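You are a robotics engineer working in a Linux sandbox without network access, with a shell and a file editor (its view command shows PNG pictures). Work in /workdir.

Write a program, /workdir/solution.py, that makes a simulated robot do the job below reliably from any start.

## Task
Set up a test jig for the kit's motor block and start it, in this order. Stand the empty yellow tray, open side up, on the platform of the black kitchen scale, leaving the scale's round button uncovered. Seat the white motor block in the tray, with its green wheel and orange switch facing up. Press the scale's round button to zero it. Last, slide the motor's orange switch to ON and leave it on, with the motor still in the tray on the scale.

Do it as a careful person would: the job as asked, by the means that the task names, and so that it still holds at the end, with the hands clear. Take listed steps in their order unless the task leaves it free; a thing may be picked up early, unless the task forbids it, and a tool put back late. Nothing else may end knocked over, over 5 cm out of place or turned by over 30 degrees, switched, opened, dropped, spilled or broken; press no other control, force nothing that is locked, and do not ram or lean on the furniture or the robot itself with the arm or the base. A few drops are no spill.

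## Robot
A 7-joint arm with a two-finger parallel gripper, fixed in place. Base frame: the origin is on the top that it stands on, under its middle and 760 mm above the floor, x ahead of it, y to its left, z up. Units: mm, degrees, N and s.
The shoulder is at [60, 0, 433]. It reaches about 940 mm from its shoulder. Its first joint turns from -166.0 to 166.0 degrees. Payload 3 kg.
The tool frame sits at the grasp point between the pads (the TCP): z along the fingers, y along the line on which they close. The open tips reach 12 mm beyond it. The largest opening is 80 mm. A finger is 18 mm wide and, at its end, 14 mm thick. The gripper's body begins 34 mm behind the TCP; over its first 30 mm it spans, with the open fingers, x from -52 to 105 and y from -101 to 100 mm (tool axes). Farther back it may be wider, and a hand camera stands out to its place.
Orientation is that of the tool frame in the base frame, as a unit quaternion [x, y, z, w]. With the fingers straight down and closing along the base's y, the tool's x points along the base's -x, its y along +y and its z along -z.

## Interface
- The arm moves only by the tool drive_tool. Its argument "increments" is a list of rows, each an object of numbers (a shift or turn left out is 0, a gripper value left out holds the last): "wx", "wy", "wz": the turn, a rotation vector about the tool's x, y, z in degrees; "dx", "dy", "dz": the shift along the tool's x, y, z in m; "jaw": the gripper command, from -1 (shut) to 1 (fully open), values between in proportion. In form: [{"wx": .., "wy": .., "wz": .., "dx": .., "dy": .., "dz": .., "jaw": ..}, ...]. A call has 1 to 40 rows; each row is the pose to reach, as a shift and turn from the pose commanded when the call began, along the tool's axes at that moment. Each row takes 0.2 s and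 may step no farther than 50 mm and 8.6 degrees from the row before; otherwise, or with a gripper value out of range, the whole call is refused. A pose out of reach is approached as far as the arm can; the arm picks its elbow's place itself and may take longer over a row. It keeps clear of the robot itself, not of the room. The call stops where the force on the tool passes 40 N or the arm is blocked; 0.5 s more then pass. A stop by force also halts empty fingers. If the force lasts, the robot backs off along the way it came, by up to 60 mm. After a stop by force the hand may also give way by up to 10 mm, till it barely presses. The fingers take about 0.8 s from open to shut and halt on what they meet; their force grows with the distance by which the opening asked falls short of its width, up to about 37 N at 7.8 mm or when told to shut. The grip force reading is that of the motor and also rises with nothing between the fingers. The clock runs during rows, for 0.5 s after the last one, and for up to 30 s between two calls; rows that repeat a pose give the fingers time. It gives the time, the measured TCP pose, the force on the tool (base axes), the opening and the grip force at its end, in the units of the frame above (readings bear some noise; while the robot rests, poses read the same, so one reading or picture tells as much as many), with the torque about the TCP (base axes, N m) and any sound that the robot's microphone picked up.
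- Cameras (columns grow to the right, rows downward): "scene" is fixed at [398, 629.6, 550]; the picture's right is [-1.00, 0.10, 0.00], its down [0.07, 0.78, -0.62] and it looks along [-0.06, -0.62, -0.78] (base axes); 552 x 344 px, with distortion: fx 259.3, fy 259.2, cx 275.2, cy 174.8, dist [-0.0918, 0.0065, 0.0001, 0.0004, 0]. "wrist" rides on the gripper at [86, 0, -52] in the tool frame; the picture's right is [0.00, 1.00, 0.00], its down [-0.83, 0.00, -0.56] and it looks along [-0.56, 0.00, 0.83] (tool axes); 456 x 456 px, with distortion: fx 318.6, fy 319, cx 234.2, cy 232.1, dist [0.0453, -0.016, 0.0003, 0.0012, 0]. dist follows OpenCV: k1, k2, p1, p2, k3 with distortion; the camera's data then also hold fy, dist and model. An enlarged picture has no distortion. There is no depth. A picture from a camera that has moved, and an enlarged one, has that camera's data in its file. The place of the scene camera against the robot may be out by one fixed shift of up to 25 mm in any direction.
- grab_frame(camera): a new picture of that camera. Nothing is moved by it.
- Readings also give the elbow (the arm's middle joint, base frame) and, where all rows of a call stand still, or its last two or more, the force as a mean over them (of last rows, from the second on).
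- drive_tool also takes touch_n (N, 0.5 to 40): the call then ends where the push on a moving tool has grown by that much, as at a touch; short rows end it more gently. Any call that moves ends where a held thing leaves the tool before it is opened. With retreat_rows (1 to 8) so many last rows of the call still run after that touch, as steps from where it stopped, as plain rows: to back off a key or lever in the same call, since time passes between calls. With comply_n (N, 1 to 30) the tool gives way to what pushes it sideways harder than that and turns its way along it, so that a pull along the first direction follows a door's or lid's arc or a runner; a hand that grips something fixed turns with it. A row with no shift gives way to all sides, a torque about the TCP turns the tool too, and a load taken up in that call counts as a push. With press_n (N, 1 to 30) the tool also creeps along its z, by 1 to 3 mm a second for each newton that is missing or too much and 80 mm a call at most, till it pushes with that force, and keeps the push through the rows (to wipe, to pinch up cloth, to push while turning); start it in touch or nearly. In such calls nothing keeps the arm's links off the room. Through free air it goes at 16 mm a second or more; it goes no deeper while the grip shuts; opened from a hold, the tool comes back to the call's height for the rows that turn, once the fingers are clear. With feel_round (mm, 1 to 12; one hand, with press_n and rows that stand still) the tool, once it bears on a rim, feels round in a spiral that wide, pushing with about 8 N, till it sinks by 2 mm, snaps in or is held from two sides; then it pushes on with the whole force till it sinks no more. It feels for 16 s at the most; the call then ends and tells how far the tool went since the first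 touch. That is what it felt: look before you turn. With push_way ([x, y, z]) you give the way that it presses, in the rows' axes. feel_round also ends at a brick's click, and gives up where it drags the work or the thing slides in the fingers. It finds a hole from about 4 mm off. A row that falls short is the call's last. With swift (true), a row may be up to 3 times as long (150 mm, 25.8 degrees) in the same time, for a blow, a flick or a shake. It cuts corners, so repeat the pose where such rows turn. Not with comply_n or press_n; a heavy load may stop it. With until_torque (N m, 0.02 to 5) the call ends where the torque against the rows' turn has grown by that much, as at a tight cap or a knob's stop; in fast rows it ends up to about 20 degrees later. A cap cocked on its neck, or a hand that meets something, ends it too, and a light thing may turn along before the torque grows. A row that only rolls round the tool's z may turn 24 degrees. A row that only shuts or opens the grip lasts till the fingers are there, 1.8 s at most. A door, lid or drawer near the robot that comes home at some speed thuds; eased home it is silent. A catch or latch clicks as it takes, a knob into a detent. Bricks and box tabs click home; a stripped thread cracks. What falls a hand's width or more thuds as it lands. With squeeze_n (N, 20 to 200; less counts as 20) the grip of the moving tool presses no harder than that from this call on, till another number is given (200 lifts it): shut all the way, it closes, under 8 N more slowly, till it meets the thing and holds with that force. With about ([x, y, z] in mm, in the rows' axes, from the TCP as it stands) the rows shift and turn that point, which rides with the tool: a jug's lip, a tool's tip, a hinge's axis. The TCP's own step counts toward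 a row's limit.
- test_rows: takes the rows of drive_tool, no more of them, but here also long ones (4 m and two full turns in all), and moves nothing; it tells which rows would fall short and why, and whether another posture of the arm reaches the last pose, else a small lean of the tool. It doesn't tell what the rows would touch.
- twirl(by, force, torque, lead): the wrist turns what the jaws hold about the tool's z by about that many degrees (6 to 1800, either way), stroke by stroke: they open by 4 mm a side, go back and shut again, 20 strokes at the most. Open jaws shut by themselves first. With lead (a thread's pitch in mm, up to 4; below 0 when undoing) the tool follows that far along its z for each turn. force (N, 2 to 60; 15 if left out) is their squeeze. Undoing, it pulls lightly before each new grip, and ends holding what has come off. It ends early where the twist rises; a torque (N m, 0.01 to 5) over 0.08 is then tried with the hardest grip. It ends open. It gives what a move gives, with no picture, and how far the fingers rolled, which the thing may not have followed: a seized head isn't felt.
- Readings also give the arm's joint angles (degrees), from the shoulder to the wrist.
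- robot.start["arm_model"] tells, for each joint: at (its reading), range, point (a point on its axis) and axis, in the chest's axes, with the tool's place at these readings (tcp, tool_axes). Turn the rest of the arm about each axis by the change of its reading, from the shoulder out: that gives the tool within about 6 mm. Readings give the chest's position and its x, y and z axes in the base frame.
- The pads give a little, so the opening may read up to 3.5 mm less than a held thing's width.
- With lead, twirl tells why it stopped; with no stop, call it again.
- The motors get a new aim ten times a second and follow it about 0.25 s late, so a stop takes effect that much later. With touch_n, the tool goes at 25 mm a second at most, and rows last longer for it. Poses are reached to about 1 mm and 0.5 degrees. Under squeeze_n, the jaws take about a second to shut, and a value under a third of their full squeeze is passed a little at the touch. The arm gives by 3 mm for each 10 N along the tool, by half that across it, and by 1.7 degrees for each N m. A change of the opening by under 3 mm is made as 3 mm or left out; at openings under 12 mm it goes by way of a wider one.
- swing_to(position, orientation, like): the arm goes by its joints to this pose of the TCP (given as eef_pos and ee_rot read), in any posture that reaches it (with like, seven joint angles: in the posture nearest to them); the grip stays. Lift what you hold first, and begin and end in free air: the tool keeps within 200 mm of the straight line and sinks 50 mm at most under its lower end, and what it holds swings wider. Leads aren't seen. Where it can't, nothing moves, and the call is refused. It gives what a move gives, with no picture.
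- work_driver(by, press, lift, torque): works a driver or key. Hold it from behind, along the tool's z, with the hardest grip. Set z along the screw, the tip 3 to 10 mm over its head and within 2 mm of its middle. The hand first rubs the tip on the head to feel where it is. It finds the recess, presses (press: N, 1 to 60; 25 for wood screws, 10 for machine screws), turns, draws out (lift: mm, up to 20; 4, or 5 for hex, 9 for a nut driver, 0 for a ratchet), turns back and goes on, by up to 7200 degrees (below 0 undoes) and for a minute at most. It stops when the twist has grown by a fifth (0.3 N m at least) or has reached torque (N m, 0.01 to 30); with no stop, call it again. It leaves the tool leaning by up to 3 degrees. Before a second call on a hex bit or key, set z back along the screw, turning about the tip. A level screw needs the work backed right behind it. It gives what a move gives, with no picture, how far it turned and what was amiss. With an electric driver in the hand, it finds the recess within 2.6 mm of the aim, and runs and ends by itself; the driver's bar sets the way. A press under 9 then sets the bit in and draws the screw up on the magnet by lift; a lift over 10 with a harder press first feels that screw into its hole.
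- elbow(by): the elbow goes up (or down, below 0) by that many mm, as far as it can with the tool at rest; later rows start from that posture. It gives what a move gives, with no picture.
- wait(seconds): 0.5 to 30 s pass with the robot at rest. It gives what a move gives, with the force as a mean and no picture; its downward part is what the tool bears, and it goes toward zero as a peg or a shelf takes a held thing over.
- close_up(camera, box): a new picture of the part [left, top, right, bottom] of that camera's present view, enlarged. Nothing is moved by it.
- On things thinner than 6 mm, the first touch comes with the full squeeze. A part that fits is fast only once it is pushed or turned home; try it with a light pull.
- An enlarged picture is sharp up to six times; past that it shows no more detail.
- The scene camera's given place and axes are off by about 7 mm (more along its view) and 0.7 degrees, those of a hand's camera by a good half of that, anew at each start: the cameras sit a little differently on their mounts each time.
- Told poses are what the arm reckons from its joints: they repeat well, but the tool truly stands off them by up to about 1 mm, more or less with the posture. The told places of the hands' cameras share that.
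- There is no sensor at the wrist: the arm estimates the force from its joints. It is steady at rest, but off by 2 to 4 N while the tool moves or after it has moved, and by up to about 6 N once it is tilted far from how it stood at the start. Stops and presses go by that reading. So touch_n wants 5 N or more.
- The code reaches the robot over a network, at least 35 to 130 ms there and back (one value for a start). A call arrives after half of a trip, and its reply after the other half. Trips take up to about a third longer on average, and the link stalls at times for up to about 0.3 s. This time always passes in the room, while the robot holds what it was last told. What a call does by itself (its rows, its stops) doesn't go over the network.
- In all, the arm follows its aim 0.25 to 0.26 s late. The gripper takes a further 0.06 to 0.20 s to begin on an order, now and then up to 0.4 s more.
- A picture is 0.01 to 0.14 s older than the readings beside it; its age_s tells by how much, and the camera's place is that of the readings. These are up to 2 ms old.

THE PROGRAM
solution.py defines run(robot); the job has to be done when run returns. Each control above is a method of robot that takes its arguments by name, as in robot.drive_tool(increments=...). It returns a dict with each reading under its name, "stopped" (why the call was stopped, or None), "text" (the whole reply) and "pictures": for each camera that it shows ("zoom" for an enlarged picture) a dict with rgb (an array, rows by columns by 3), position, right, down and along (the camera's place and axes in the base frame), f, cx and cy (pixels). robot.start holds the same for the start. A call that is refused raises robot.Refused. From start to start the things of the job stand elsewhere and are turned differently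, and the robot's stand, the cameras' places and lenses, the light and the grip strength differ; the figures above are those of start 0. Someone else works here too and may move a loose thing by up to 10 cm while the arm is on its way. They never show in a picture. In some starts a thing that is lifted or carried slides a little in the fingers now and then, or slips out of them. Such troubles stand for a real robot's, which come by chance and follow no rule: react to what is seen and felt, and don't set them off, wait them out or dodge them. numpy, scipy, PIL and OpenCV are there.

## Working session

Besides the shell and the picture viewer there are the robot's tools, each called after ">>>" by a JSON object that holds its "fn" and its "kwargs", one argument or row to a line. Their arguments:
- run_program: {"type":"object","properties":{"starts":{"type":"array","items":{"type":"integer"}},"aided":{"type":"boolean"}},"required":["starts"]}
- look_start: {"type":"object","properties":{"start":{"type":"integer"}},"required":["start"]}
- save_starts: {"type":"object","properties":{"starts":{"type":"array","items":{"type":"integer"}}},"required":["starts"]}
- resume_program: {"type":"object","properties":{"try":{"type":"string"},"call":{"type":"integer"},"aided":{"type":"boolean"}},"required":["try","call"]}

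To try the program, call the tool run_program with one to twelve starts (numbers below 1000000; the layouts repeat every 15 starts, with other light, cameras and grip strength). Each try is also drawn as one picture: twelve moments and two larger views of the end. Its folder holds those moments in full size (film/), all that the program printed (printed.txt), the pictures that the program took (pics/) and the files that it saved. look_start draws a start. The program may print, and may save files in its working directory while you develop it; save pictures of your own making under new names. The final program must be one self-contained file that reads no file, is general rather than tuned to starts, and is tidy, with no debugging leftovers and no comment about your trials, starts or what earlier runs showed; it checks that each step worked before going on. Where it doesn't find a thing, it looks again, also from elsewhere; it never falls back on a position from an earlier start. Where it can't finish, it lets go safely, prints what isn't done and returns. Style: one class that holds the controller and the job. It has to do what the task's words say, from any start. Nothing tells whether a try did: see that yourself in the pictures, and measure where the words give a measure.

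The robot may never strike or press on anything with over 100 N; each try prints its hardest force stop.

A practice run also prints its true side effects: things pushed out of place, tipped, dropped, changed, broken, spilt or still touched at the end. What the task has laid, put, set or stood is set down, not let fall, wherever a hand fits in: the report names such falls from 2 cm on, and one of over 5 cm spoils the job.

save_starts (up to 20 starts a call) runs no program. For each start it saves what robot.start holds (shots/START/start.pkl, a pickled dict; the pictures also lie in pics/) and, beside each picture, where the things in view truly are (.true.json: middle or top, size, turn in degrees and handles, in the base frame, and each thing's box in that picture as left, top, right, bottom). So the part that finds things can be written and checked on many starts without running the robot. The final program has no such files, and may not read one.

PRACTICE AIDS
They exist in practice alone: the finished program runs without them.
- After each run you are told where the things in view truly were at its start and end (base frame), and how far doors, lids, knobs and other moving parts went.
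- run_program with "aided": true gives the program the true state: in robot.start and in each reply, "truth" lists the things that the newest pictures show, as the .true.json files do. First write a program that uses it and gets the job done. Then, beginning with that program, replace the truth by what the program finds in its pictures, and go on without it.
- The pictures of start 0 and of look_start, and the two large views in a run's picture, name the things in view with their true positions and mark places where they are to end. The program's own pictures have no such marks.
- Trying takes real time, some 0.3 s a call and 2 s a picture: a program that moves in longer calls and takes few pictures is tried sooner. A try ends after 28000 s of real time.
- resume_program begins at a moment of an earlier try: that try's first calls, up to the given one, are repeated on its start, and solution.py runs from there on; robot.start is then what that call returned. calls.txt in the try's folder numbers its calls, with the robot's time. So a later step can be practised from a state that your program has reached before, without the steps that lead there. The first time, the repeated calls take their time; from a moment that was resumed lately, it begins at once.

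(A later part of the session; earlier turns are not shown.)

View /tmp/m.png

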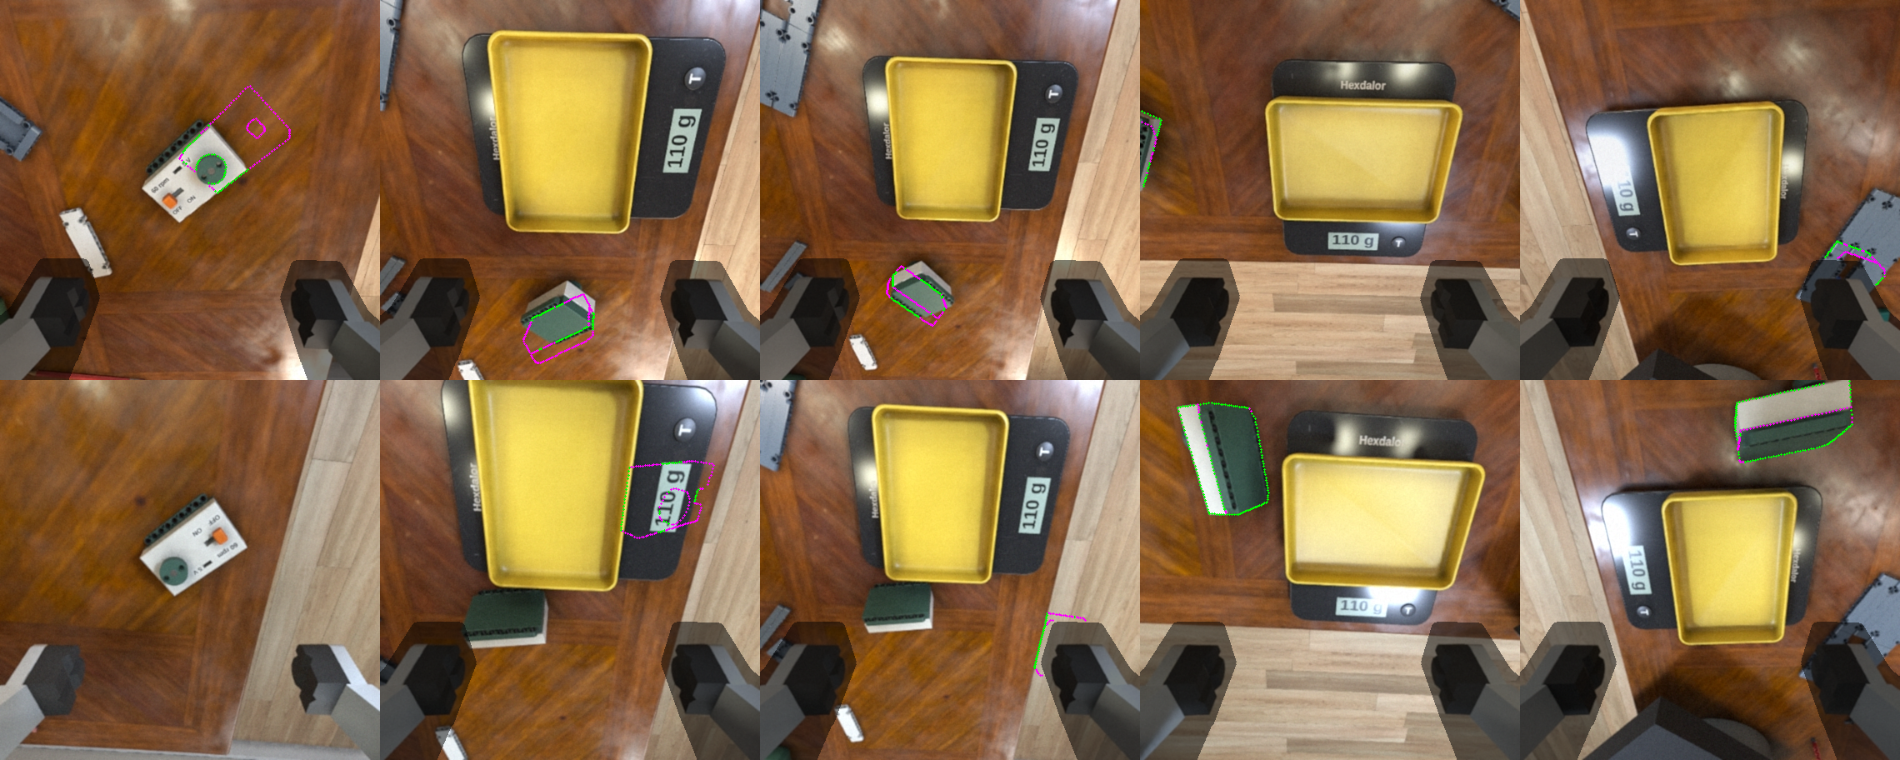

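```bash
cd /workdir; ls; ls dev; wc -l dev/vis.py dev/job.py; diff dev/vis.py dev/vis_v2.py
```

```text
dev
pics
runs
shots
solution.py
start0
base.py
build.sh
drop.py
ds.py
ed.py
ex1.py
ex2.py
ex3.py
ex4.py
job.py
job_v1.py
job_v2.py
lg.sh
mont.py
mounts.pkl
rp.py
sum.py
t2.py
t3.py
tail.py
tail0.py
tt.py
vis.py
vis_v1.py
vis_v2.py
vt.py
  397 dev/vis.py
  698 dev/job.py
 1095 total
112,113c112,113
<     "tilts": [(0, 0), (0, 20), (0, -20), (0, 40), (0, -40), (0, 58), (0, -58), (20, 0), (-20, 0), (40, 0), (-40, 0),
<               (20, 25), (20, -25), (-20, 25), (-20, -25), (0, 90), (107, 0), (180, 0)],
---
>     "tilts": [(0, 0)] + [(side * roll, side * pitch) for side in (1, -1)
>                          for roll, pitch in ((0, 20), (0, 40), (0, 60), (0, 88), (20, 0), (40, 0), (20, 25), (-20, 25))],
117,128d116
< # The motor on its side, end or back, known by its white body and green base alone.
< MOTOR_BODY = MOTOR["parts"][0][0]
< MOTOR_BASE = np.vstack([prism(80, MOTOR_WIDTH, 0.5, 12), prism(64, 63, 1.5, 7)])
< OVERTURNED = dict(MOTOR, parts=[MOTOR["parts"][0], (MOTOR_BASE, (-0.6, 0.6, 0), False)],
<                   patches=[("pale", MOTOR_BODY, MOTOR_BASE, 0.8), ("green", MOTOR_BASE, MOTOR_BODY, 0.7),
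<                            ("wood", prism(104, 86, -10, 44), prism(88, 68, -2, 36), 0.6)])
< 
< 
< def looks_of(thing, pose):
<     return OVERTURNED if thing is MOTOR and tilt_of(pose) > 70 else thing
< 
< 
198c186
<     thing, step = looks_of(thing, stance), thing["grid"]
---
>     step = thing["grid"]
205c193
<     facing = (turns[:, :, 2] @ ray < -0.25 * np.linalg.norm(ray)) | (thing is OVERTURNED)
---
>     facing = turns[:, :, 2] @ ray < -0.25 * np.linalg.norm(ray)
218c206
<                     cv2.fillConvexPoly(kernel, cv2.convexHull(np.round(corners * 16).astype(np.int32)), value, shift=4)
---
>                     cv2.fillConvexPoly(kernel, np.round(corners * 16).astype(np.int32), value, shift=4)
256,257c244,245
<     heights = np.array([shape[:, 2].mean() for shape, _, _ in thing["parts"]])
<     for index in np.argsort(np.abs(heights - to_local(pose, view["eye"])[2])):
---
>     distances = [np.linalg.norm(to_base(pose, shape.mean(0)) - view["eye"]) for shape, _, _ in thing["parts"][1:]]
>     for index in [*(1 + np.argsort(distances)), 0]:
273c261
<         if heights[index] > heights[0]:
---
>         if index > 0:
326c314
<     thing, pose = looks_of(thing, guess), guess.copy()
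---
>     pose = guess.copy()
353,355c341
<     if looks_of(thing, pose) is not looks_of(thing, guess):
<         return pose, 0.0
<     if looks_of(thing, pose) is MOTOR and shares[0] > 0.5 and shares[1] > 0.4 and not shares[2] > 0.85:
---
>     if thing is MOTOR and shares[0] > 0.5 and shares[1] > 0.4 and not shares[2] > 0.85:
```

```bash
cd /workdir; cat dev/vis.py
```

```text
"""Sets up and starts the motor test jig: tray on the scale, motor in the tray, tare, switch on.

Lengths are in mm and angles in degrees. The pose of a thing is the array
[x, y, z, roll, pitch, yaw, slide]: the middle of its foot in the base frame, its turn,
and the travel of its sliding part. A view is a picture together with its camera's data.
"""
import itertools

import cv2
import numpy as np
from scipy.spatial.transform import Rotation

UP = np.array([0.0, 0.0, 1.0])


# ---------------------------------------------------------------- geometry

def level(angle):
    """The horizontal unit vector with this heading."""
    return np.array([np.cos(np.radians(angle)), np.sin(np.radians(angle)), 0.0])


def wrap(angle, low=-180.0):
    return (angle - low) % 360.0 + low


def turn(vector):
    return Rotation.from_rotvec(vector, degrees=True).as_matrix()


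def axes_of(pose):
    return Rotation.from_euler("xyz", pose[3:6], degrees=True).as_matrix()


def upright(place, yaw):
    return np.array([place[0], place[1], place[2], 0.0, 0.0, yaw, 0.0])


def tilt_of(pose):
    return np.degrees(np.arccos(np.clip(axes_of(pose)[2, 2], -1, 1)))


def to_base(pose, points):
    return np.asarray(points, float) @ axes_of(pose).T + pose[:3]


def to_local(pose, points):
    return (np.asarray(points, float) - pose[:3]) @ axes_of(pose)


def ring(length, width, z, radius=0.0, at=(0.0, 0.0)):
    """The corners of a level rounded rectangle."""
    points = []
    for quarter, (sx, sy) in enumerate(((1, 1), (-1, 1), (-1, -1), (1, -1))):
        corner = np.array([at[0] + sx * (length / 2 - radius), at[1] + sy * (width / 2 - radius), z])
        for angle in np.linspace(0, 90, 7 if radius else 1):
            points.append(corner + radius * level(90 * quarter + angle))
    return np.array(points)


def prism(length, width, bottom, top, radius=0.0, at=(0.0, 0.0)):
    return np.vstack([ring(length, width, z, radius, at) for z in (bottom, top)])


def ramp(value, low, high):
    return np.clip((value - low) / (high - low), 0.0, 1.0)


# ---------------------------------------------------------------- the things
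# "parts" are convex solids: the body and what stands out against it. Each has the mix of red,
# green and blue that is higher inside its outline than outside, and tells whether it slides.
# "patches" are level areas (colour, outline, hole, share of the area with that colour).
# "tilts" are the rolls and pitches near which a fallen thing may come to rest.
# "width" bounds the opening with the thing in the grip; "release" is the opening that frees it.

SCALE_TOP, PAN_MIDDLE = 18.0, (0.0, 18.0)
BUTTON, DISPLAY, DISPLAY_SIZE = (55.0, -86.0, 21.0), (0.0, -86.6), (60.7, 24.6)
TRAY_FLOOR, TRAY_WALL = 4.0, 58.0
MOTOR_WIDTH, MOTOR_TOP = 48.0, 32.0
SWITCH_OFF, SWITCH_TRAVEL, SWITCH_LENGTH = -28.0, 12.0, 8.0

SCALE = {
    "name": "scale",
    "solid": prism(170, 220, 0, SCALE_TOP, 18),
    "parts": [(prism(168.5, 218.8, 12.4, SCALE_TOP, 18), (-1, 0, 1), False),
              (ring(*DISPLAY_SIZE, SCALE_TOP, at=DISPLAY), (0, 0.5, 0), False)],
    "patches": [("grey", ring(160, 210, SCALE_TOP, 14), ring(170, 128, SCALE_TOP, at=PAN_MIDDLE), 1.0),
                ("coloured", ring(204, 254, SCALE_TOP, 30), ring(180, 230, SCALE_TOP, 20), 0.9),
                ("pale", ring(57, 21, SCALE_TOP, at=DISPLAY), None, 0.7)],
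    "tilts": [],
    "grid": 4.0, "period": 360,
}
TRAY = {
    "name": "tray",
    "solid": prism(170, 120, 0, 28, 12),
    "parts": [(np.vstack([ring(166, 116, 1, 9), prism(170, 120, 12, 27, 12)]), (-0.4, 1.0, -0.6), False)],
    "patches": [("yellow", ring(164, 114, 27, 12), ring(130, 80, 27), 1.0),
                ("other", ring(210, 160, 20, 25), ring(182, 132, 20, 15), 0.9)],
    "tilts": [(0, 0), (15, 0), (-15, 0), (0, 15), (0, -15)],
    "grid": 4.0, "period": 180, "width": (0.8, 9.0), "release": 24.0,
}
MOTOR = {
    "name": "motor",
    "solid": np.vstack([prism(80, 63, 0, 8), prism(80, 48, 8, MOTOR_TOP), ring(24, 24, 46, 12, (20, 0))]),
    "parts": [(prism(80, MOTOR_WIDTH, 12, 31), (0, 0, 0.8), False),
              (prism(24, 24, 38.5, 45.8, 12, (20, 0)), (-0.6, 0, 0), False),
              (prism(SWITCH_LENGTH, 11, MOTOR_TOP, 39.3, 1, (SWITCH_OFF, 0)), (0.25, 0, -0.75), True)],
    "patches": [("pale", ring(38, 46, MOTOR_TOP, at=(-20, 0)), ring(30, 16, MOTOR_TOP, at=(-22, 0)), 0.9),
                ("pale", ring(38, 46, MOTOR_TOP, at=(20, 0)), ring(30, 30, MOTOR_TOP, 15, (20, 0)), 0.9),
                ("green", ring(20, 20, 45, 10, (20, 0)), None, 0.7),
                ("orange", ring(22, 11, 38, at=(SWITCH_OFF + SWITCH_TRAVEL / 2, 0)), None, 0.3)],
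    "tilts": [(0, 0), (0, 20), (0, -20), (0, 40), (0, -40), (0, 58), (0, -58), (20, 0), (-20, 0), (40, 0), (-40, 0),
              (20, 25), (20, -25), (-20, 25), (-20, -25), (0, 90), (107, 0), (180, 0)],
    "grid": 2.5, "period": 360, "width": (42.0, 56.0), "release": 60.0,
}

# The motor on its side, end or back, known by its white body and green base alone.
MOTOR_BODY = MOTOR["parts"][0][0]
MOTOR_BASE = np.vstack([prism(80, MOTOR_WIDTH, 0.5, 12), prism(64, 63, 1.5, 7)])
OVERTURNED = dict(MOTOR, parts=[MOTOR["parts"][0], (MOTOR_BASE, (-0.6, 0.6, 0), False)],
                  patches=[("pale", MOTOR_BODY, MOTOR_BASE, 0.8), ("green", MOTOR_BASE, MOTOR_BODY, 0.7),
                           ("wood", prism(104, 86, -10, 44), prism(88, 68, -2, 36), 0.6)])


def looks_of(thing, pose):
    return OVERTURNED if thing is MOTOR and tilt_of(pose) > 70 else thing


# How far each number of a pose is expected to lie from its first guess.
RESTING = np.array([30, 30, 0.3, 0.1, 0.1, 20, 0.1])
CLOSE = np.array([4, 4, 0.3, 0.1, 0.1, 3, 0.1])
UNSURE = np.array([30, 30, 10, 1, 1, 20, 0.1])
TILTED = np.array([30, 30, 8, 15, 15, 20, 0.1])
MOUNT_SPREAD = np.array([4, 4, 6, 0.4, 0.4, 0.4, 0.7])


# ---------------------------------------------------------------- vision

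def make_view(picture, mount):
    """mount: the camera's shift and turn from its told place, and its focal length's error in per cent."""
    view = {"rgb": cv2.GaussianBlur(picture["rgb"].astype(np.float32), (0, 0), 0.6),
            "told": (np.array(picture["position"], float),
                     np.array([picture[k] for k in ("right", "down", "along")], float),
                     np.array([picture["f"], picture.get("fy", picture["f"])])),
            "centre": np.array([picture["cx"], picture["cy"]]),
            "dist": picture.get("dist", np.zeros(5)),
            "free": np.ones(picture["rgb"].shape[:2], np.uint8)}
    return remount(view, mount)


def remount(view, mount):
    eye, axes, focal = view["told"]
    return dict(view, eye=eye + mount[:3] @ axes, axes=turn(mount[3:6]).T @ axes, focal=focal * (1 + mount[6] / 100))


def project(view, points):
    """Pixels of base-frame points; what lies beside or behind the camera lands far outside."""
    q = (points - view["eye"]) @ view["axes"].T
    xy = q[..., :2] / np.maximum(q[..., 2:], 1e-3)
    x, y = xy[..., 0], xy[..., 1]
    k1, k2, p1, p2, k3 = view["dist"]
    r2 = np.minimum(x * x + y * y, 2.0)
    bend = np.stack([2 * p1 * x * y + p2 * (r2 + 2 * x * x), 2 * p2 * x * y + p1 * (r2 + 2 * y * y)], -1)
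    xy = xy * (1 + r2 * (k1 + r2 * (k2 + r2 * k3)))[..., None] + bend * (r2 < 2.0)[..., None]
    return np.clip(xy * view["focal"] + view["centre"], -3000, 3000)


def sample(image, pixels, border=cv2.BORDER_CONSTANT):
    pixels = pixels.astype(np.float32)
    return cv2.remap(image, pixels[..., 0], pixels[..., 1], cv2.INTER_LINEAR, borderMode=border)


def mask_out(view, points, margin):
    """Marks the part of the picture that this convex solid covers as telling nothing."""
    ahead = (points - view["eye"]) @ view["axes"][2] > 5
    if ahead.sum() >= 3:
        hull = cv2.convexHull(project(view, points[ahead]).astype(np.int32))
        view["free"] = view["free"].copy()
        cv2.fillConvexPoly(view["free"], hull, 0)
        cv2.polylines(view["free"], [hull], True, 0, 2 * margin)


def colours(rgb):
    """For each colour name, how well each pixel fits it, from 0 to 1."""
    r, g, b = np.moveaxis(rgb + 4.0, -1, 0)
    high, low = np.maximum(np.maximum(r, g), b), np.minimum(np.minimum(r, g), b)
    grey = 1 - ramp((high - low) / (high + 10), 0.25, 0.42)
    yellow = ramp(g / r, 0.66, 0.75) * ramp(r / g, 0.9, 1.0) * (1 - ramp(b / g, 0.55, 0.7))
    return {"grey": grey, "coloured": 1 - grey, "yellow": yellow, "other": 1 - yellow,
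            "pale": grey * ramp(g, 75, 110),
            "green": ramp(g / r, 1.03, 1.15) * ramp(g / b, 0.88, 0.98),
            "orange": ramp(r / g, 1.3, 1.6) * ramp(r / b, 1.6, 2.2) * ramp(r, 90, 130),
            "wood": ramp(r / g, 1.2, 1.35) * ramp(r / b, 1.35, 1.7)}


def spot(view, thing, stance, span, count):
    """Rough poses of a thing by its colours, with the height and tilt of stance and within span of it."""
    thing, step = looks_of(thing, stance), thing["grid"]
    rim = int(np.abs(thing["solid"][:, :2]).max() * 1.8 / step)
    ticks = np.arange(-int(span / step) - rim, int(span / step) + rim + 1) * step
    xs, ys = np.meshgrid(stance[0] + ticks, stance[1] + ticks)
    yaws = np.arange(0, thing["period"], 10)
    turns = np.array([axes_of(np.append(stance[:5], yaw)) for yaw in yaws])
    ray = stance[:3] - view["eye"]
    facing = (turns[:, :, 2] @ ray < -0.25 * np.linalg.norm(ray)) | (thing is OVERTURNED)
    score = (facing[:, None, None] & (np.hypot(xs - stance[0], ys - stance[1]) <= span)).astype(np.float32)
    for colour, outline, hole, share in thing["patches"]:
        height = (outline @ turns[0, 2]).mean()
        pixels = project(view, np.stack([xs, ys, np.full_like(xs, stance[2] + height)], -1))
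        seen = sample(view["free"], pixels).astype(np.float32)
        fitting = colours(sample(view["rgb"], pixels))[colour] * seen + 0.5 * share * (1 - seen)
        for k in np.flatnonzero(facing):
            kernel = np.zeros((2 * rim + 1, 2 * rim + 1), np.float32)
            for shape, value in ((outline, 1), (hole, 0)):
                if shape is not None:
                    corners = shape @ turns[k].T
                    corners = (corners - np.outer(corners[:, 2] - height, ray / ray[2]))[:, :2] / step + rim
                    cv2.fillConvexPoly(kernel, cv2.convexHull(np.round(corners * 16).astype(np.int32)), value, shift=4)
            mean = cv2.filter2D(fitting.astype(np.float32), -1, kernel / max(kernel.sum(), 1))
            score[k] *= 0.1 + 0.9 * np.minimum(mean / share, 1.0 + 0.1 * mean)
    found = []
    while len(found) < count and score.max() > 0.3:
        k, row, column = np.unravel_index(score.argmax(), score.shape)
        found.append(np.array([xs[row, column], ys[row, column], *stance[2:5], yaws[k], 0.0]))
        alike = np.abs(wrap((yaws - yaws[k]) * 360 / thing["period"])) <= 30
        score[alike] *= np.hypot(xs - xs[row, column], ys - ys[row, column]) > 7 * step
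    return found


def silhouette(view, points):
    """The outline of a convex solid as the camera sees it: indices, and how far points look to lie outside it."""
    rays = points - view["eye"]
    toward = -UP if rays[:, 2].max() < -20 else rays.mean(0)
    facing = Rotation.align_vectors([toward], [-UP])[0].as_matrix() if toward[:2].any() else np.eye(3)

    def flatten(p):
        q = (p - view["eye"]) @ facing
        return q[:, :2] / np.maximum(-q[:, 2:], 5.0)

    flat = flatten(points)
    order = cv2.convexHull(flat.astype(np.float32), returnPoints=False)[:, 0]
    sides = np.roll(flat[order], -1, 0) - flat[order]
    outward = np.column_stack([sides[:, 1], -sides[:, 0]]) / (np.linalg.norm(sides, axis=1)[:, None] + 1e-12)
    return order, lambda p: ((flatten(p)[:, None] - flat[order]) * outward).sum(-1).max(1)


def trace(view, thing, pose, reach):
    """Looks for a thing's edges within reach of where this pose puts them.

    Gives a row for each outline point in view: the point in the thing's axes (3), whether it
    slides, its part, its pixel (2), the outward normal (2), the edge's offset in pixels along
    that, the edge's strength from 0 to 1, and pixels per mm.
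    """
    covers, rows = [], []
    off_body = silhouette(view, to_base(pose, thing["parts"][0][0]))[1]
    heights = np.array([shape[:, 2].mean() for shape, _, _ in thing["parts"]])
    for index in np.argsort(np.abs(heights - to_local(pose, view["eye"])[2])):
        shape, mix, slides = thing["parts"][index]
        shift = np.array([slides * pose[6], 0, 0])
        order, outside = silhouette(view, to_base(pose, shape + shift))
        loop = shape[np.append(order, order[0])]
        run = np.append(0, np.cumsum(np.linalg.norm(np.diff(loop, axis=0), axis=1)))
        marks = np.linspace(0, run[-1], int(np.clip(run[-1] / 2.5, 30, 160)), endpoint=False) + 0.3
        local, onward = (np.column_stack([np.interp(m, run, c) for c in loop.T]) for m in (marks, marks + 0.2))
        points = to_base(pose, local + shift)
        pixels = project(view, points)
        along = project(view, to_base(pose, onward + shift)) - pixels
        along /= np.linalg.norm(along, axis=1)[:, None] + 1e-9
        normals = np.column_stack([-along[:, 1], along[:, 0]])
        zoom = view["focal"][0] / np.linalg.norm(points - view["eye"], axis=1)
        probe = pixels[:, None] + normals[:, None] * np.array([-4, 0, 4])[:, None]
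        shown = sample(view["free"], probe).min(1) > 0
        if heights[index] > heights[0]:
            shown &= off_body(points) < -0.006
        for cover in covers:
            shown &= cover(points) > 0.008
        covers.append(outside)
        if not shown.any():
            continue
        local, pixels, along, normals, zoom = (a[shown] for a in (local, pixels, along, normals, zoom))
        width = np.clip(reach * zoom, 2.5, 45)[:, None]
        offsets = np.arange(-np.ceil(width.max()) - 2, np.ceil(width.max()) + 2.1, 0.5)
        line = pixels[:, None] + normals[:, None] * offsets[:, None]
        shade = view["rgb"] @ np.array(mix, np.float32)
        profile = np.mean([sample(shade, line + k * along[:, None], cv2.BORDER_REPLICATE) for k in (-1.5, 0, 1.5)], 0)
        drop = (profile[:, :-4] - profile[:, 4:]) * sample(view["free"], line)[:, 2:-2]
        offsets = offsets[2:-2]
        peak = (drop[:, 1:-1] >= drop[:, :-2]) & (drop[:, 1:-1] > drop[:, 2:])
        merit = np.sqrt(np.maximum(drop[:, 1:-1], 0)) * peak * np.maximum(1 - (offsets[1:-1] / width / 1.2) ** 2, 0)
        k, n = merit.argmax(1) + 1, np.arange(len(pixels))
        before, top, after = drop[n, k - 1], drop[n, k], drop[n, k + 1]
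        offset = offsets[k] + 0.25 * np.clip((before - after) / np.minimum(before - 2 * top + after, -1e-6), -1, 1)
        strength = ramp(top, 3, 10) * (merit.max(1) > 0)
        rows.append(np.column_stack([local, np.full(len(n), slides), np.full(len(n), index),
                                     pixels, normals, offset, strength, zoom]))
    return np.vstack(rows) if rows else np.zeros((0, 12))


def misfit(view, pose, edges):
    """How far, in pixels, each traced edge lies outside the outline at this pose."""
    pixels = project(view, to_base(pose, edges[:, :3] + np.outer(edges[:, 3] * pose[6], [1, 0, 0])))
    return ((edges[:, 5:7] - pixels) * edges[:, 7:9]).sum(1) + edges[:, 9]


def settle(residuals, weights, tolerance, start, prior, spread):
    """Robust Gauss-Newton steps on the residuals, with a pull toward the prior values."""
    values = start.copy()
    slopes = np.column_stack([(residuals(values + 0.05 * e) - residuals(values - 0.05 * e)) / 0.1
                              for e in np.eye(len(values))])
    for _ in range(4):
        errors = residuals(values)
        w = 0.3 * weights / (1 + (errors / tolerance) ** 2) ** 2
        values -= np.linalg.solve((slopes.T * w) @ slopes + np.diag(spread ** -2.0),
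                                  (slopes.T * w) @ errors + (values - prior) / spread ** 2)
    return values


def fit(views, thing, guess, spread, reach):
    """Moves a guessed pose onto the edges in the views.

    Gives the pose and, for each part, the share of its outline that fits (nan if it doesn't show).
    """
    def residuals(p):
        return np.concatenate([misfit(view, p, e) for view, e in zip(views, traced)])

    thing, pose = looks_of(thing, guess), guess.copy()
    for now in np.append(np.geomspace(reach, 2.0, 6), 2.0):
        traced = [trace(view, thing, pose, now) for view in views]
        edges = np.vstack(traced)
        if len(edges) < 12:
            return guess.copy(), np.full(len(thing["parts"]), np.nan)
        pose = settle(residuals, edges[:, 10], np.maximum(0.6 * now * edges[:, 11], 1.2), pose, guess, spread)
    good = edges[:, 10] * (np.abs(residuals(pose)) < np.maximum(1.3 * edges[:, 11], 1.3))
    shares = [good[edges[:, 4] == k] for k in range(len(thing["parts"]))]
    return pose, np.array([s.mean() if len(s) >= 6 else np.nan for s in shares])


def fit_switch(views, motor, spread):
    """Fits the motor with its switch wherever that stands."""
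    tries = [fit(views, MOTOR, np.append(motor[:6], slide), np.append(spread[:6], 4.0), 4.0)
             for slide in np.linspace(0, SWITCH_TRAVEL, 4)]
    return max(tries, key=lambda tried: np.nan_to_num(tried[1][2]))


def in_view(view, thing, pose):
    """The share of a thing's corners that the picture shows."""
    return sample(view["free"], project(view, to_base(pose, thing["solid"]))[None]).mean()


def match(views, thing, guess, spread):
    """Fits a rough pose; gives the result and how sure it is, from 0 to 1, that it is the thing's."""
    pose, shares = fit(views, thing, guess, spread, 14.0)
    if looks_of(thing, pose) is not looks_of(thing, guess):
        return pose, 0.0
    if looks_of(thing, pose) is MOTOR and shares[0] > 0.5 and shares[1] > 0.4 and not shares[2] > 0.85:
        pose, shares = fit_switch(views, pose, spread)
    shares = np.nan_to_num(shares)
    return pose, (shares.mean() + shares.min()) / 2 * min(1.0, 0.4 + 0.75 * in_view(views[0], thing, pose))


def fit_mount(views, thing, poses, mount):
    """Finds how the camera sits on the hand, from views of one thing and its pose in each."""
    edges = [trace(view, thing, pose, 2.5) for view, pose in zip(views, poses)]
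    prior = np.append(upright((*poses[0][:2], 0.0), poses[0][5]), np.zeros(7))
    values = np.append(prior[:7], mount)

    def residuals(v):
        return np.concatenate([misfit(remount(view, v[7:]), v[:7], e) for view, e in zip(views, edges)])

    for tolerance in (20, 8, 3, 1.2):
        values = settle(residuals, np.concatenate([e[:, 10] for e in edges]), tolerance,
                        values, prior, np.append(RESTING, MOUNT_SPREAD))
    return values[:7], values[7:], np.median(np.abs(residuals(values)))


def figures_width(view, scale):
    """How wide the writing on the scale's display is, or None where it can't be read."""
    xs, ys = np.meshgrid(np.arange(-27, 27.1, 0.5), np.arange(-9, 9.1, 0.5))
    pixels = project(view, to_base(scale, np.stack([xs + DISPLAY[0], ys + DISPLAY[1], np.full_like(xs, SCALE_TOP)], -1)))
    shade = sample(view["rgb"], pixels)[..., 1]
    ground = cv2.morphologyEx(shade, cv2.MORPH_CLOSE, np.ones((13, 13), np.uint8))
    columns = xs[0, (shade < 0.72 * ground).sum(0) >= 4]
    if sample(view["free"], pixels).mean() < 0.98 or len(columns) < 15:
        return None
    if (ground > 250).mean() > 0.1 or ground.min() < 0.6 * ground.max():
        return None
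    return 2 * np.abs(columns).max()


def finger_solids(opening):
    """The two fingers, as convex solids in the tool's axes."""
    solids = []
    for side in (1, -1):
        middle = side * (opening / 2 + 7)
        solids.append(prism(20, 15, -10, 13, at=(0, middle)))
        solids.append(np.vstack([ring(20, 15, -6, at=(0, middle)), ring(24, 28, -38, at=(0, middle + 9 * side))]))
    return solids
```

```bash
cd /workdir; sed -n 1,330p dev/job.py
```

```text
def bareness(view, points):
    """The share of these points at which the picture shows bare table."""
    pixels = project(view, points)[None]
    wood = colours(sample(view["rgb"], pixels))["wood"]
    return np.where(sample(view["free"], pixels) > 0, wood, 0.7).mean()


# ---------------------------------------------------------------- the hand
# A grip is (place, axes, opening, cost), with the tool's place and axes in the thing's own axes.

WRIST_BACK, WRIST_ASIDE = 207.0, 88.0
NEAREST, FARTHEST = 255.0, 712.0
TIP, TIP_HALF = 12.0, 9.0
HOVER = 115.0
SLIDE = 21.0  # the most that a thing can sink in the fingers and still be held
STAND = (upright((-17.5, 50, 60), 0), (355, 350, 42))


def pointing_down(heading, lean=0.0):
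    """Tool axes with x along heading and the fingers down, then leant that far toward heading."""
    x = level(heading)
    return turn(-lean * level(heading + 90)) @ np.column_stack([x, np.cross(-UP, x), -UP])


def lattice(xs, ys, zs):
    return np.array(list(itertools.product(xs, ys, zs)), float)


def finger_points(opening):
    rows = [(z, opening / 2 + y) for z, thick in ((TIP, 14), (0, 14), (-10, 15), (-22, 22), (-34, 30)) for y in (0, thick)]
    return np.array([(x, side * y, z) for x in (-TIP_HALF, 0, TIP_HALF) for side in (1, -1) for z, y in rows])


BODY_POINTS = np.vstack([lattice(np.linspace(-40, 52, 7), np.linspace(-101, 101, 13), (-34, -60, -90)),
                         lattice((65, 85, 105), (-30, 0, 30), (-34, -60, -90))])


def clearance(points, boxes):
    """The least distance from the points to the boxes, each (pose of its foot, size); below 0 inside."""
    least = np.inf
    for pose, size in boxes:
        half = np.array(size) / 2
        out = np.abs(to_local(pose, points) - half[2] * UP) - half
        least = min(least, (np.linalg.norm(np.maximum(out, 0), axis=1) + np.minimum(out.max(1), 0)).min())
    return least


def boxes_of(thing, pose):
    def box(place, size):
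        return np.append(to_base(pose, place), pose[3:]), size

    if thing is TRAY:
        return ([box((0, side * TRAY_WALL, 0), (170, 5, 28)) for side in (1, -1)]
                + [box((side * 83, 0, 0), (5, 120, 28)) for side in (1, -1)])
    if thing is MOTOR:
        return [box((0, 0, 0), (80, 63, 9)), box((0, 0, 0), (80, MOTOR_WIDTH, MOTOR_TOP)),
                box((20, 0, 0), (24, 24, 46)), box((SWITCH_OFF, 0, 0), (8, 11, 40))]
    return [box((0, 0, 0), (170, 220, SCALE_TOP))]


def column_of(thing, pose):
    """A tall box over a thing's footprint."""
    return upright(pose[:3] - 100 * UP, pose[5]), (*2 * thing["solid"][:, :2].max(0), 300)


def tool_at(pose, grip):
    return to_base(pose, grip[0]), axes_of(pose) @ grip[1]


def tray_grips():
    """Pinches on the tray's walls, best in the middle of a long one."""
    grips = []
    for side, flip, (opening, tight) in itertools.product((1, -1), (0, 180), ((34, 0.0), (20, 0.4))):
        for along in (0, -25, 25):
            grips.append((np.array([along, side * TRAY_WALL, 23.0]), pointing_down(flip), opening, tight + abs(along) / 25))
        grips.append((np.array([side * 83.0, 0, 23.0]), pointing_down(90 + flip), opening, tight + 3))
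    return grips


def motor_grips():
    """Grips from above across the motor's body."""
    return [(np.array([along, 0, z]), pointing_down(flip), opening, (76 - opening) / 20 + abs(along) / 12 + (z - 25) / 3)
            for flip, opening, along, z in itertools.product((0, 180), (76, 68, 60), (0, -12, 12), (25.0, 37.0))]


def stretched_grips():
    """Leaning and skewed grips across the motor's body, for where the arm can't reach it from above."""
    grips = []
    for end, side, skew, roll, lean, back in itertools.product(
            (0, 180), (1, -1), range(0, 31, 5), (0, 4, 8, 12), range(0, 43, 3), (0, 10, 20, 27)):
        if skew <= 10 or back <= 20:
            heading = end + side * skew
            cost = (skew / 15) ** 2 + (roll / 7) ** 2 + (back / 20) ** 2
            place = (25.0 + roll / 6) * UP - back * level(end)
            for axes, low_camera in ((pointing_down(heading, lean), 0), (pointing_down(heading + 180, -lean), lean / 15)):
                grips.append((place, turn(side * roll * level(heading)) @ axes, 80, cost + low_camera))
    return grips


class Trouble(Exception):
    """The job can't go on."""


class MotorJig:
    """Drives the arm, keeps track of the three things and does the job."""

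    def __init__(self, robot):
        self.robot = robot
        self.state = robot.start
        self.shoulder = np.array(robot.start["chest position"]) + robot.start["arm_model"]["point"][1]
        camera = robot.start["pictures"]["wrist"]
        self.camera_place = (camera["position"] - self.place) @ self.axes
        self.camera_aim = (camera["along"] - 0.08 * camera["down"]) @ self.axes
        self.mount = np.zeros(7)
        self.calibrated = False
        self.poses = {}
        self.wide_views = {}
        self.dropped = set()
        self.doubted = set()
        self.obstacles = []
        self.missed = []
        self.spare_place = None
        self.holding = False
        self.to_do = ["tray on the scale", "motor in the tray", "scale zeroed", "motor switched on"]

    # ------------------------------------------------------------ moving

    @property
    def place(self):
        return np.array(self.state["eef_pos"], float)

    @property
    def axes(self):
        return Rotation.from_quat(self.state["ee_rot"]).as_matrix()

    def bearing(self, place):
        return np.degrees(np.arctan2(place[1] - self.shoulder[1], place[0] - self.shoulder[0]))

    def radius(self, place):
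        return np.hypot(*(place[:2] - self.shoulder[:2]))

    def to_polar(self, place, axes):
        """Radius, bearing, height, wrist roll (0 with the camera on the robot's side) and lean of the tool."""
        axis = np.cross(-UP, axes[:, 2])
        lean = axis / (np.linalg.norm(axis) + 1e-12) * np.degrees(np.arccos(np.clip(-axes[2, 2], -1, 1)))
        x = turn(-lean) @ axes[:, 0]
        bearing = self.bearing(place)
        roll = wrap(np.degrees(np.arctan2(x[1], x[0])) - bearing - 180, -135)
        return np.array([self.radius(place), bearing, place[2], roll, lean[0], lean[1]])

    def from_polar(self, polar):
        radius, bearing, z, roll = polar[:4]
        place = self.shoulder * [1, 1, 0] + radius * level(bearing) + z * UP
        return place, turn([polar[4], polar[5], 0]) @ pointing_down(bearing + 180 + roll)

    def span(self, place, axes):
        """How far the wrist is from the shoulder with the tool at this pose."""
        offset = place - self.shoulder
        along = offset @ axes[:, 2]
        return np.hypot(np.linalg.norm(offset - along * axes[:, 2]) - WRIST_ASIDE, along - WRIST_BACK)

    def move(self, place, axes=None, step=40.0, opening=None, **feel):
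        """Moves the tool round the shoulder to a pose; gives why it was stopped, or None."""
        axes = self.axes if axes is None else axes
        start, end = self.to_polar(self.place, self.axes), self.to_polar(place, axes)
        change = end - start
        length = np.linalg.norm([change[0], np.radians(change[1]) * max(start[0], end[0]), change[2]])
        angle = np.hypot(change[1] + change[3], np.linalg.norm(change[4:]))
        count = int(np.ceil(max(length / step, angle / 6.5, 1)))
        path = [self.from_polar(start + change * k / count) for k in range(1, count + 1)]
        for first in range(0, count, 40):
            rows = []
            for there, turned in path[first:first + 40]:
                shift = (there - self.place) @ self.axes / 1000
                twist = Rotation.from_matrix(self.axes.T @ turned).as_rotvec(degrees=True)
                rows.append(dict(zip(("dx", "dy", "dz", "wx", "wy", "wz"), map(float, (*shift, *twist)))))
                if opening is not None:
                    rows[-1]["jaw"] = float(opening / 40 - 1)
            self.state = self.robot.drive_tool(increments=rows, **feel)
            if self.state["stopped"]:
                return self.state["stopped"]
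        twist = np.degrees(Rotation.from_matrix(self.axes.T @ axes).magnitude())
        return "fell short" if np.linalg.norm(self.place - place) > 5 or twist > 4 else None

    def jaws(self, opening):
        if abs(self.state["grip_width"] - opening) > 1.5 or opening == 0:
            self.state = self.robot.drive_tool(increments=[{"jaw": float(opening / 40 - 1)}] * 2)

    def travel(self, place, axes, opening=None):
        """Takes the empty hand to a pose, over the top of what stands on the table."""
        self.back_off()
        lifted = place + max(HOVER - place[2], 0) * UP
        stopped = self.move(lifted, axes, opening=opening)
        if self.place[2] > HOVER + 30 and (stopped or abs(self.state["joint angles"][2]) > 50):
            self.straighten(lifted, axes)
            stopped = self.move(lifted, axes, opening=opening)
        if not stopped and lifted[2] > place[2]:
            stopped = self.move(place, axes, step=25)
        return stopped

    def back_off(self):
        """Raises the hand to the height at which it travels."""
        if self.place[2] < HOVER - 10:
            self.move(self.place + (HOVER - self.place[2]) * UP, step=20)

    def straighten(self, place, axes):
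        """Brings the arm to this pose with its elbow up."""
        _, bearing, _, roll = self.to_polar(place, axes)[:4]
        try:
            self.state = self.robot.swing_to(position=place.tolist(),
                                             orientation=Rotation.from_matrix(axes).as_quat().tolist(),
                                             like=[float(bearing), 15.0, 0.0, 125.0, 0.0, 45.0, float(-roll)])
        except self.robot.Refused:
            pass

    def strain(self, place, axes, opening, carried=None):
        """The cost of a tool pose: infinite out of reach, high near the wrist's stops or near anything."""
        radius, bearing, _, roll, *lean = self.to_polar(place, axes)
        if self.span(place, axes) > FARTHEST or np.hypot(*lean) > 52:
            return np.inf
        boxes = [STAND] + self.obstacles
        for thing in (SCALE, TRAY, MOTOR):
            if thing is not carried and thing["name"] in self.poses:
                boxes += boxes_of(thing, self.poses[thing["name"]])
        hand = np.vstack([finger_points(opening), BODY_POINTS]) @ axes.T + place
        room = min(clearance(hand, boxes), hand[:, 2].min())
        outward = np.degrees(np.arcsin(axes[:, 2] @ level(bearing)))
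        failures = sum(np.linalg.norm(place - p) < 25 and np.trace(axes.T @ a) > 2.9 for p, a in self.missed)
        return (abs(roll - 45) / 300 + max(abs(roll - 45) - 140, 0) / 2
                + (np.hypot(*lean) / 42) ** 2 + max(outward - (radius - 280) / 8, 0) / 2
                + max(10 - room, 0) / 10 + max(3 - room, 0) * 2 + 3 * failures)

    # ------------------------------------------------------------ seeing

    def view_of(self, picture):
        view = make_view(picture, self.mount)
        for solid in finger_solids(self.state["grip_width"]):
            mask_out(view, solid @ self.axes.T + self.place, 6)
        return view

    def snap(self):
        return self.view_of(self.robot.grab_frame(camera="wrist")["pictures"]["wrist"])

    def look_at(self, target, roll=0.0, distance=280.0, lean=8.0):
        """Takes a picture of a point from the reachable pose that is nearest to the one asked for."""
        options = []
        for leant, far in itertools.product(range(-30, 41, 2), distance * np.array([0.85, 1.0, 1.15, 1.3])):
            axes = pointing_down(self.bearing(target) + 180 + roll, leant)
            place = target - axes @ (far * self.camera_aim + self.camera_place)
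            span = self.span(place, axes)
            unfit = max(span - FARTHEST + 15, NEAREST + 45 - span, HOVER + 25 - place[2], place[2] - 310, 0)
            options.append((10 * unfit + abs(leant - lean) + abs(far - distance) / 4, place, axes))
        _, place, axes = min(options, key=lambda option: option[0])
        self.travel(place, axes, opening=80)
        return self.snap()

    def floor_under(self, thing, place):
        """The height at which a thing would rest at this place."""
        if thing is MOTOR and "tray" in self.poses and np.all(np.abs(to_local(self.poses["tray"], place)[:2]) < (85, 60)):
            return self.poses["tray"][2] + TRAY_FLOOR
        if thing is not SCALE and "scale" in self.poses and np.all(np.abs(to_local(self.poses["scale"], place)[:2]) < (85, 110)):
            return SCALE_TOP
        return 0.0

    def flat(self, thing, pose):
        return np.array([*pose[:2], self.floor_under(thing, pose[:3]), 0.0, 0.0, *pose[5:]])

    def rested(self, thing, pose, eye):
        """The pose moved along the line of sight till the thing's lowest corner is on what lies under it."""
        corners = to_base(pose, thing["solid"])
        lowest = corners[corners[:, 2] < corners[:, 2].min() + 1].mean(0)
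        ray = pose[:3] - eye
        return np.append(pose[:3] + (self.floor_under(thing, lowest) - lowest[2]) * ray / ray[2], pose[3:])

    def recognise(self, view, thing, middle, span, rough=False):
        """The best fitting pose of a thing near middle, and its score from 0 to 1."""
        if thing is SCALE and "tray" in self.poses and self.poses["tray"][2] > SCALE_TOP / 2:
            view = dict(view)
            mask_out(view, to_base(self.poses["tray"], TRAY["solid"]), 4)
        if rough or not self.calibrated:
            kinds = [((0, 0), UNSURE, 6, 0.0)]
        else:
            kinds = [((0, 0), RESTING, 6, 0.0)] + [(tilt, TILTED, 2, 0.06) for tilt in thing["tilts"]]
        best, best_score = None, 0.0
        for tilt, spread, count, doubt in kinds:
            stance = self.rested(thing, np.array([*middle, *tilt, 0.0, 0.0]), middle + UP)
            for guess in spot(view, thing, stance, span, count):
                pose, score = match([view], thing, self.rested(thing, guess, view["eye"]), spread)
                if score - doubt > best_score:
                    best, best_score = pose, score - doubt
                if best_score > 0.85:
                    return best, best_score
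        return best, best_score

    def notice(self, view, middle, span):
        """Notes where any of the things that are still missing show in a view."""
        for thing in (TRAY, SCALE, MOTOR):
            if thing["name"] not in self.poses:
                pose, score = self.recognise(view, thing, middle, span, rough=True)
                if score > 0.56:
                    self.poses[thing["name"]] = self.flat(thing, pose)

    def measure(self, thing):
        """Measures a thing from close by, starting where it was last seen; False if it isn't there."""
        name = thing["name"]
        for roll, distance in ((0, 280), (0, 340), (90, 300), (175, 300), (-70, 300)):
            last = self.poses[name][:3]
            distance *= 0.85 if thing is MOTOR else 1.1
            view = self.look_at(last + 20 * UP, roll, distance)
            pose, score = self.recognise(view, thing, last, 170)
            if score > 0.4 and thing["tilts"] and (score < 0.85 or tilt_of(pose) > 3 or name in self.dropped):
                views = [view, self.look_at(pose[:3] + 20 * UP, roll + (70 if roll < 120 else -70), distance)]
                pose, score = match(views, thing, pose, TILTED)
                if tilt_of(pose) < 3 and abs(pose[2] - self.floor_under(thing, pose[:3])) < 4:
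                    pose, score = match(views, thing, self.flat(thing, pose), RESTING)
            if score > 0.5:
                self.poses[name] = pose
            if score > 0.7 and in_view(view, thing, pose) > 0.8:
                self.wide_views[name] = view
                self.doubted.discard(name)
                return True
        del self.poses[name]
        return False

    def search(self, thing):
        """Measures a thing; where it is missing, scans the table outward from the other things."""
        name = thing["name"]
        near = self.poses[name][:3] if name in self.poses else np.mean(
```

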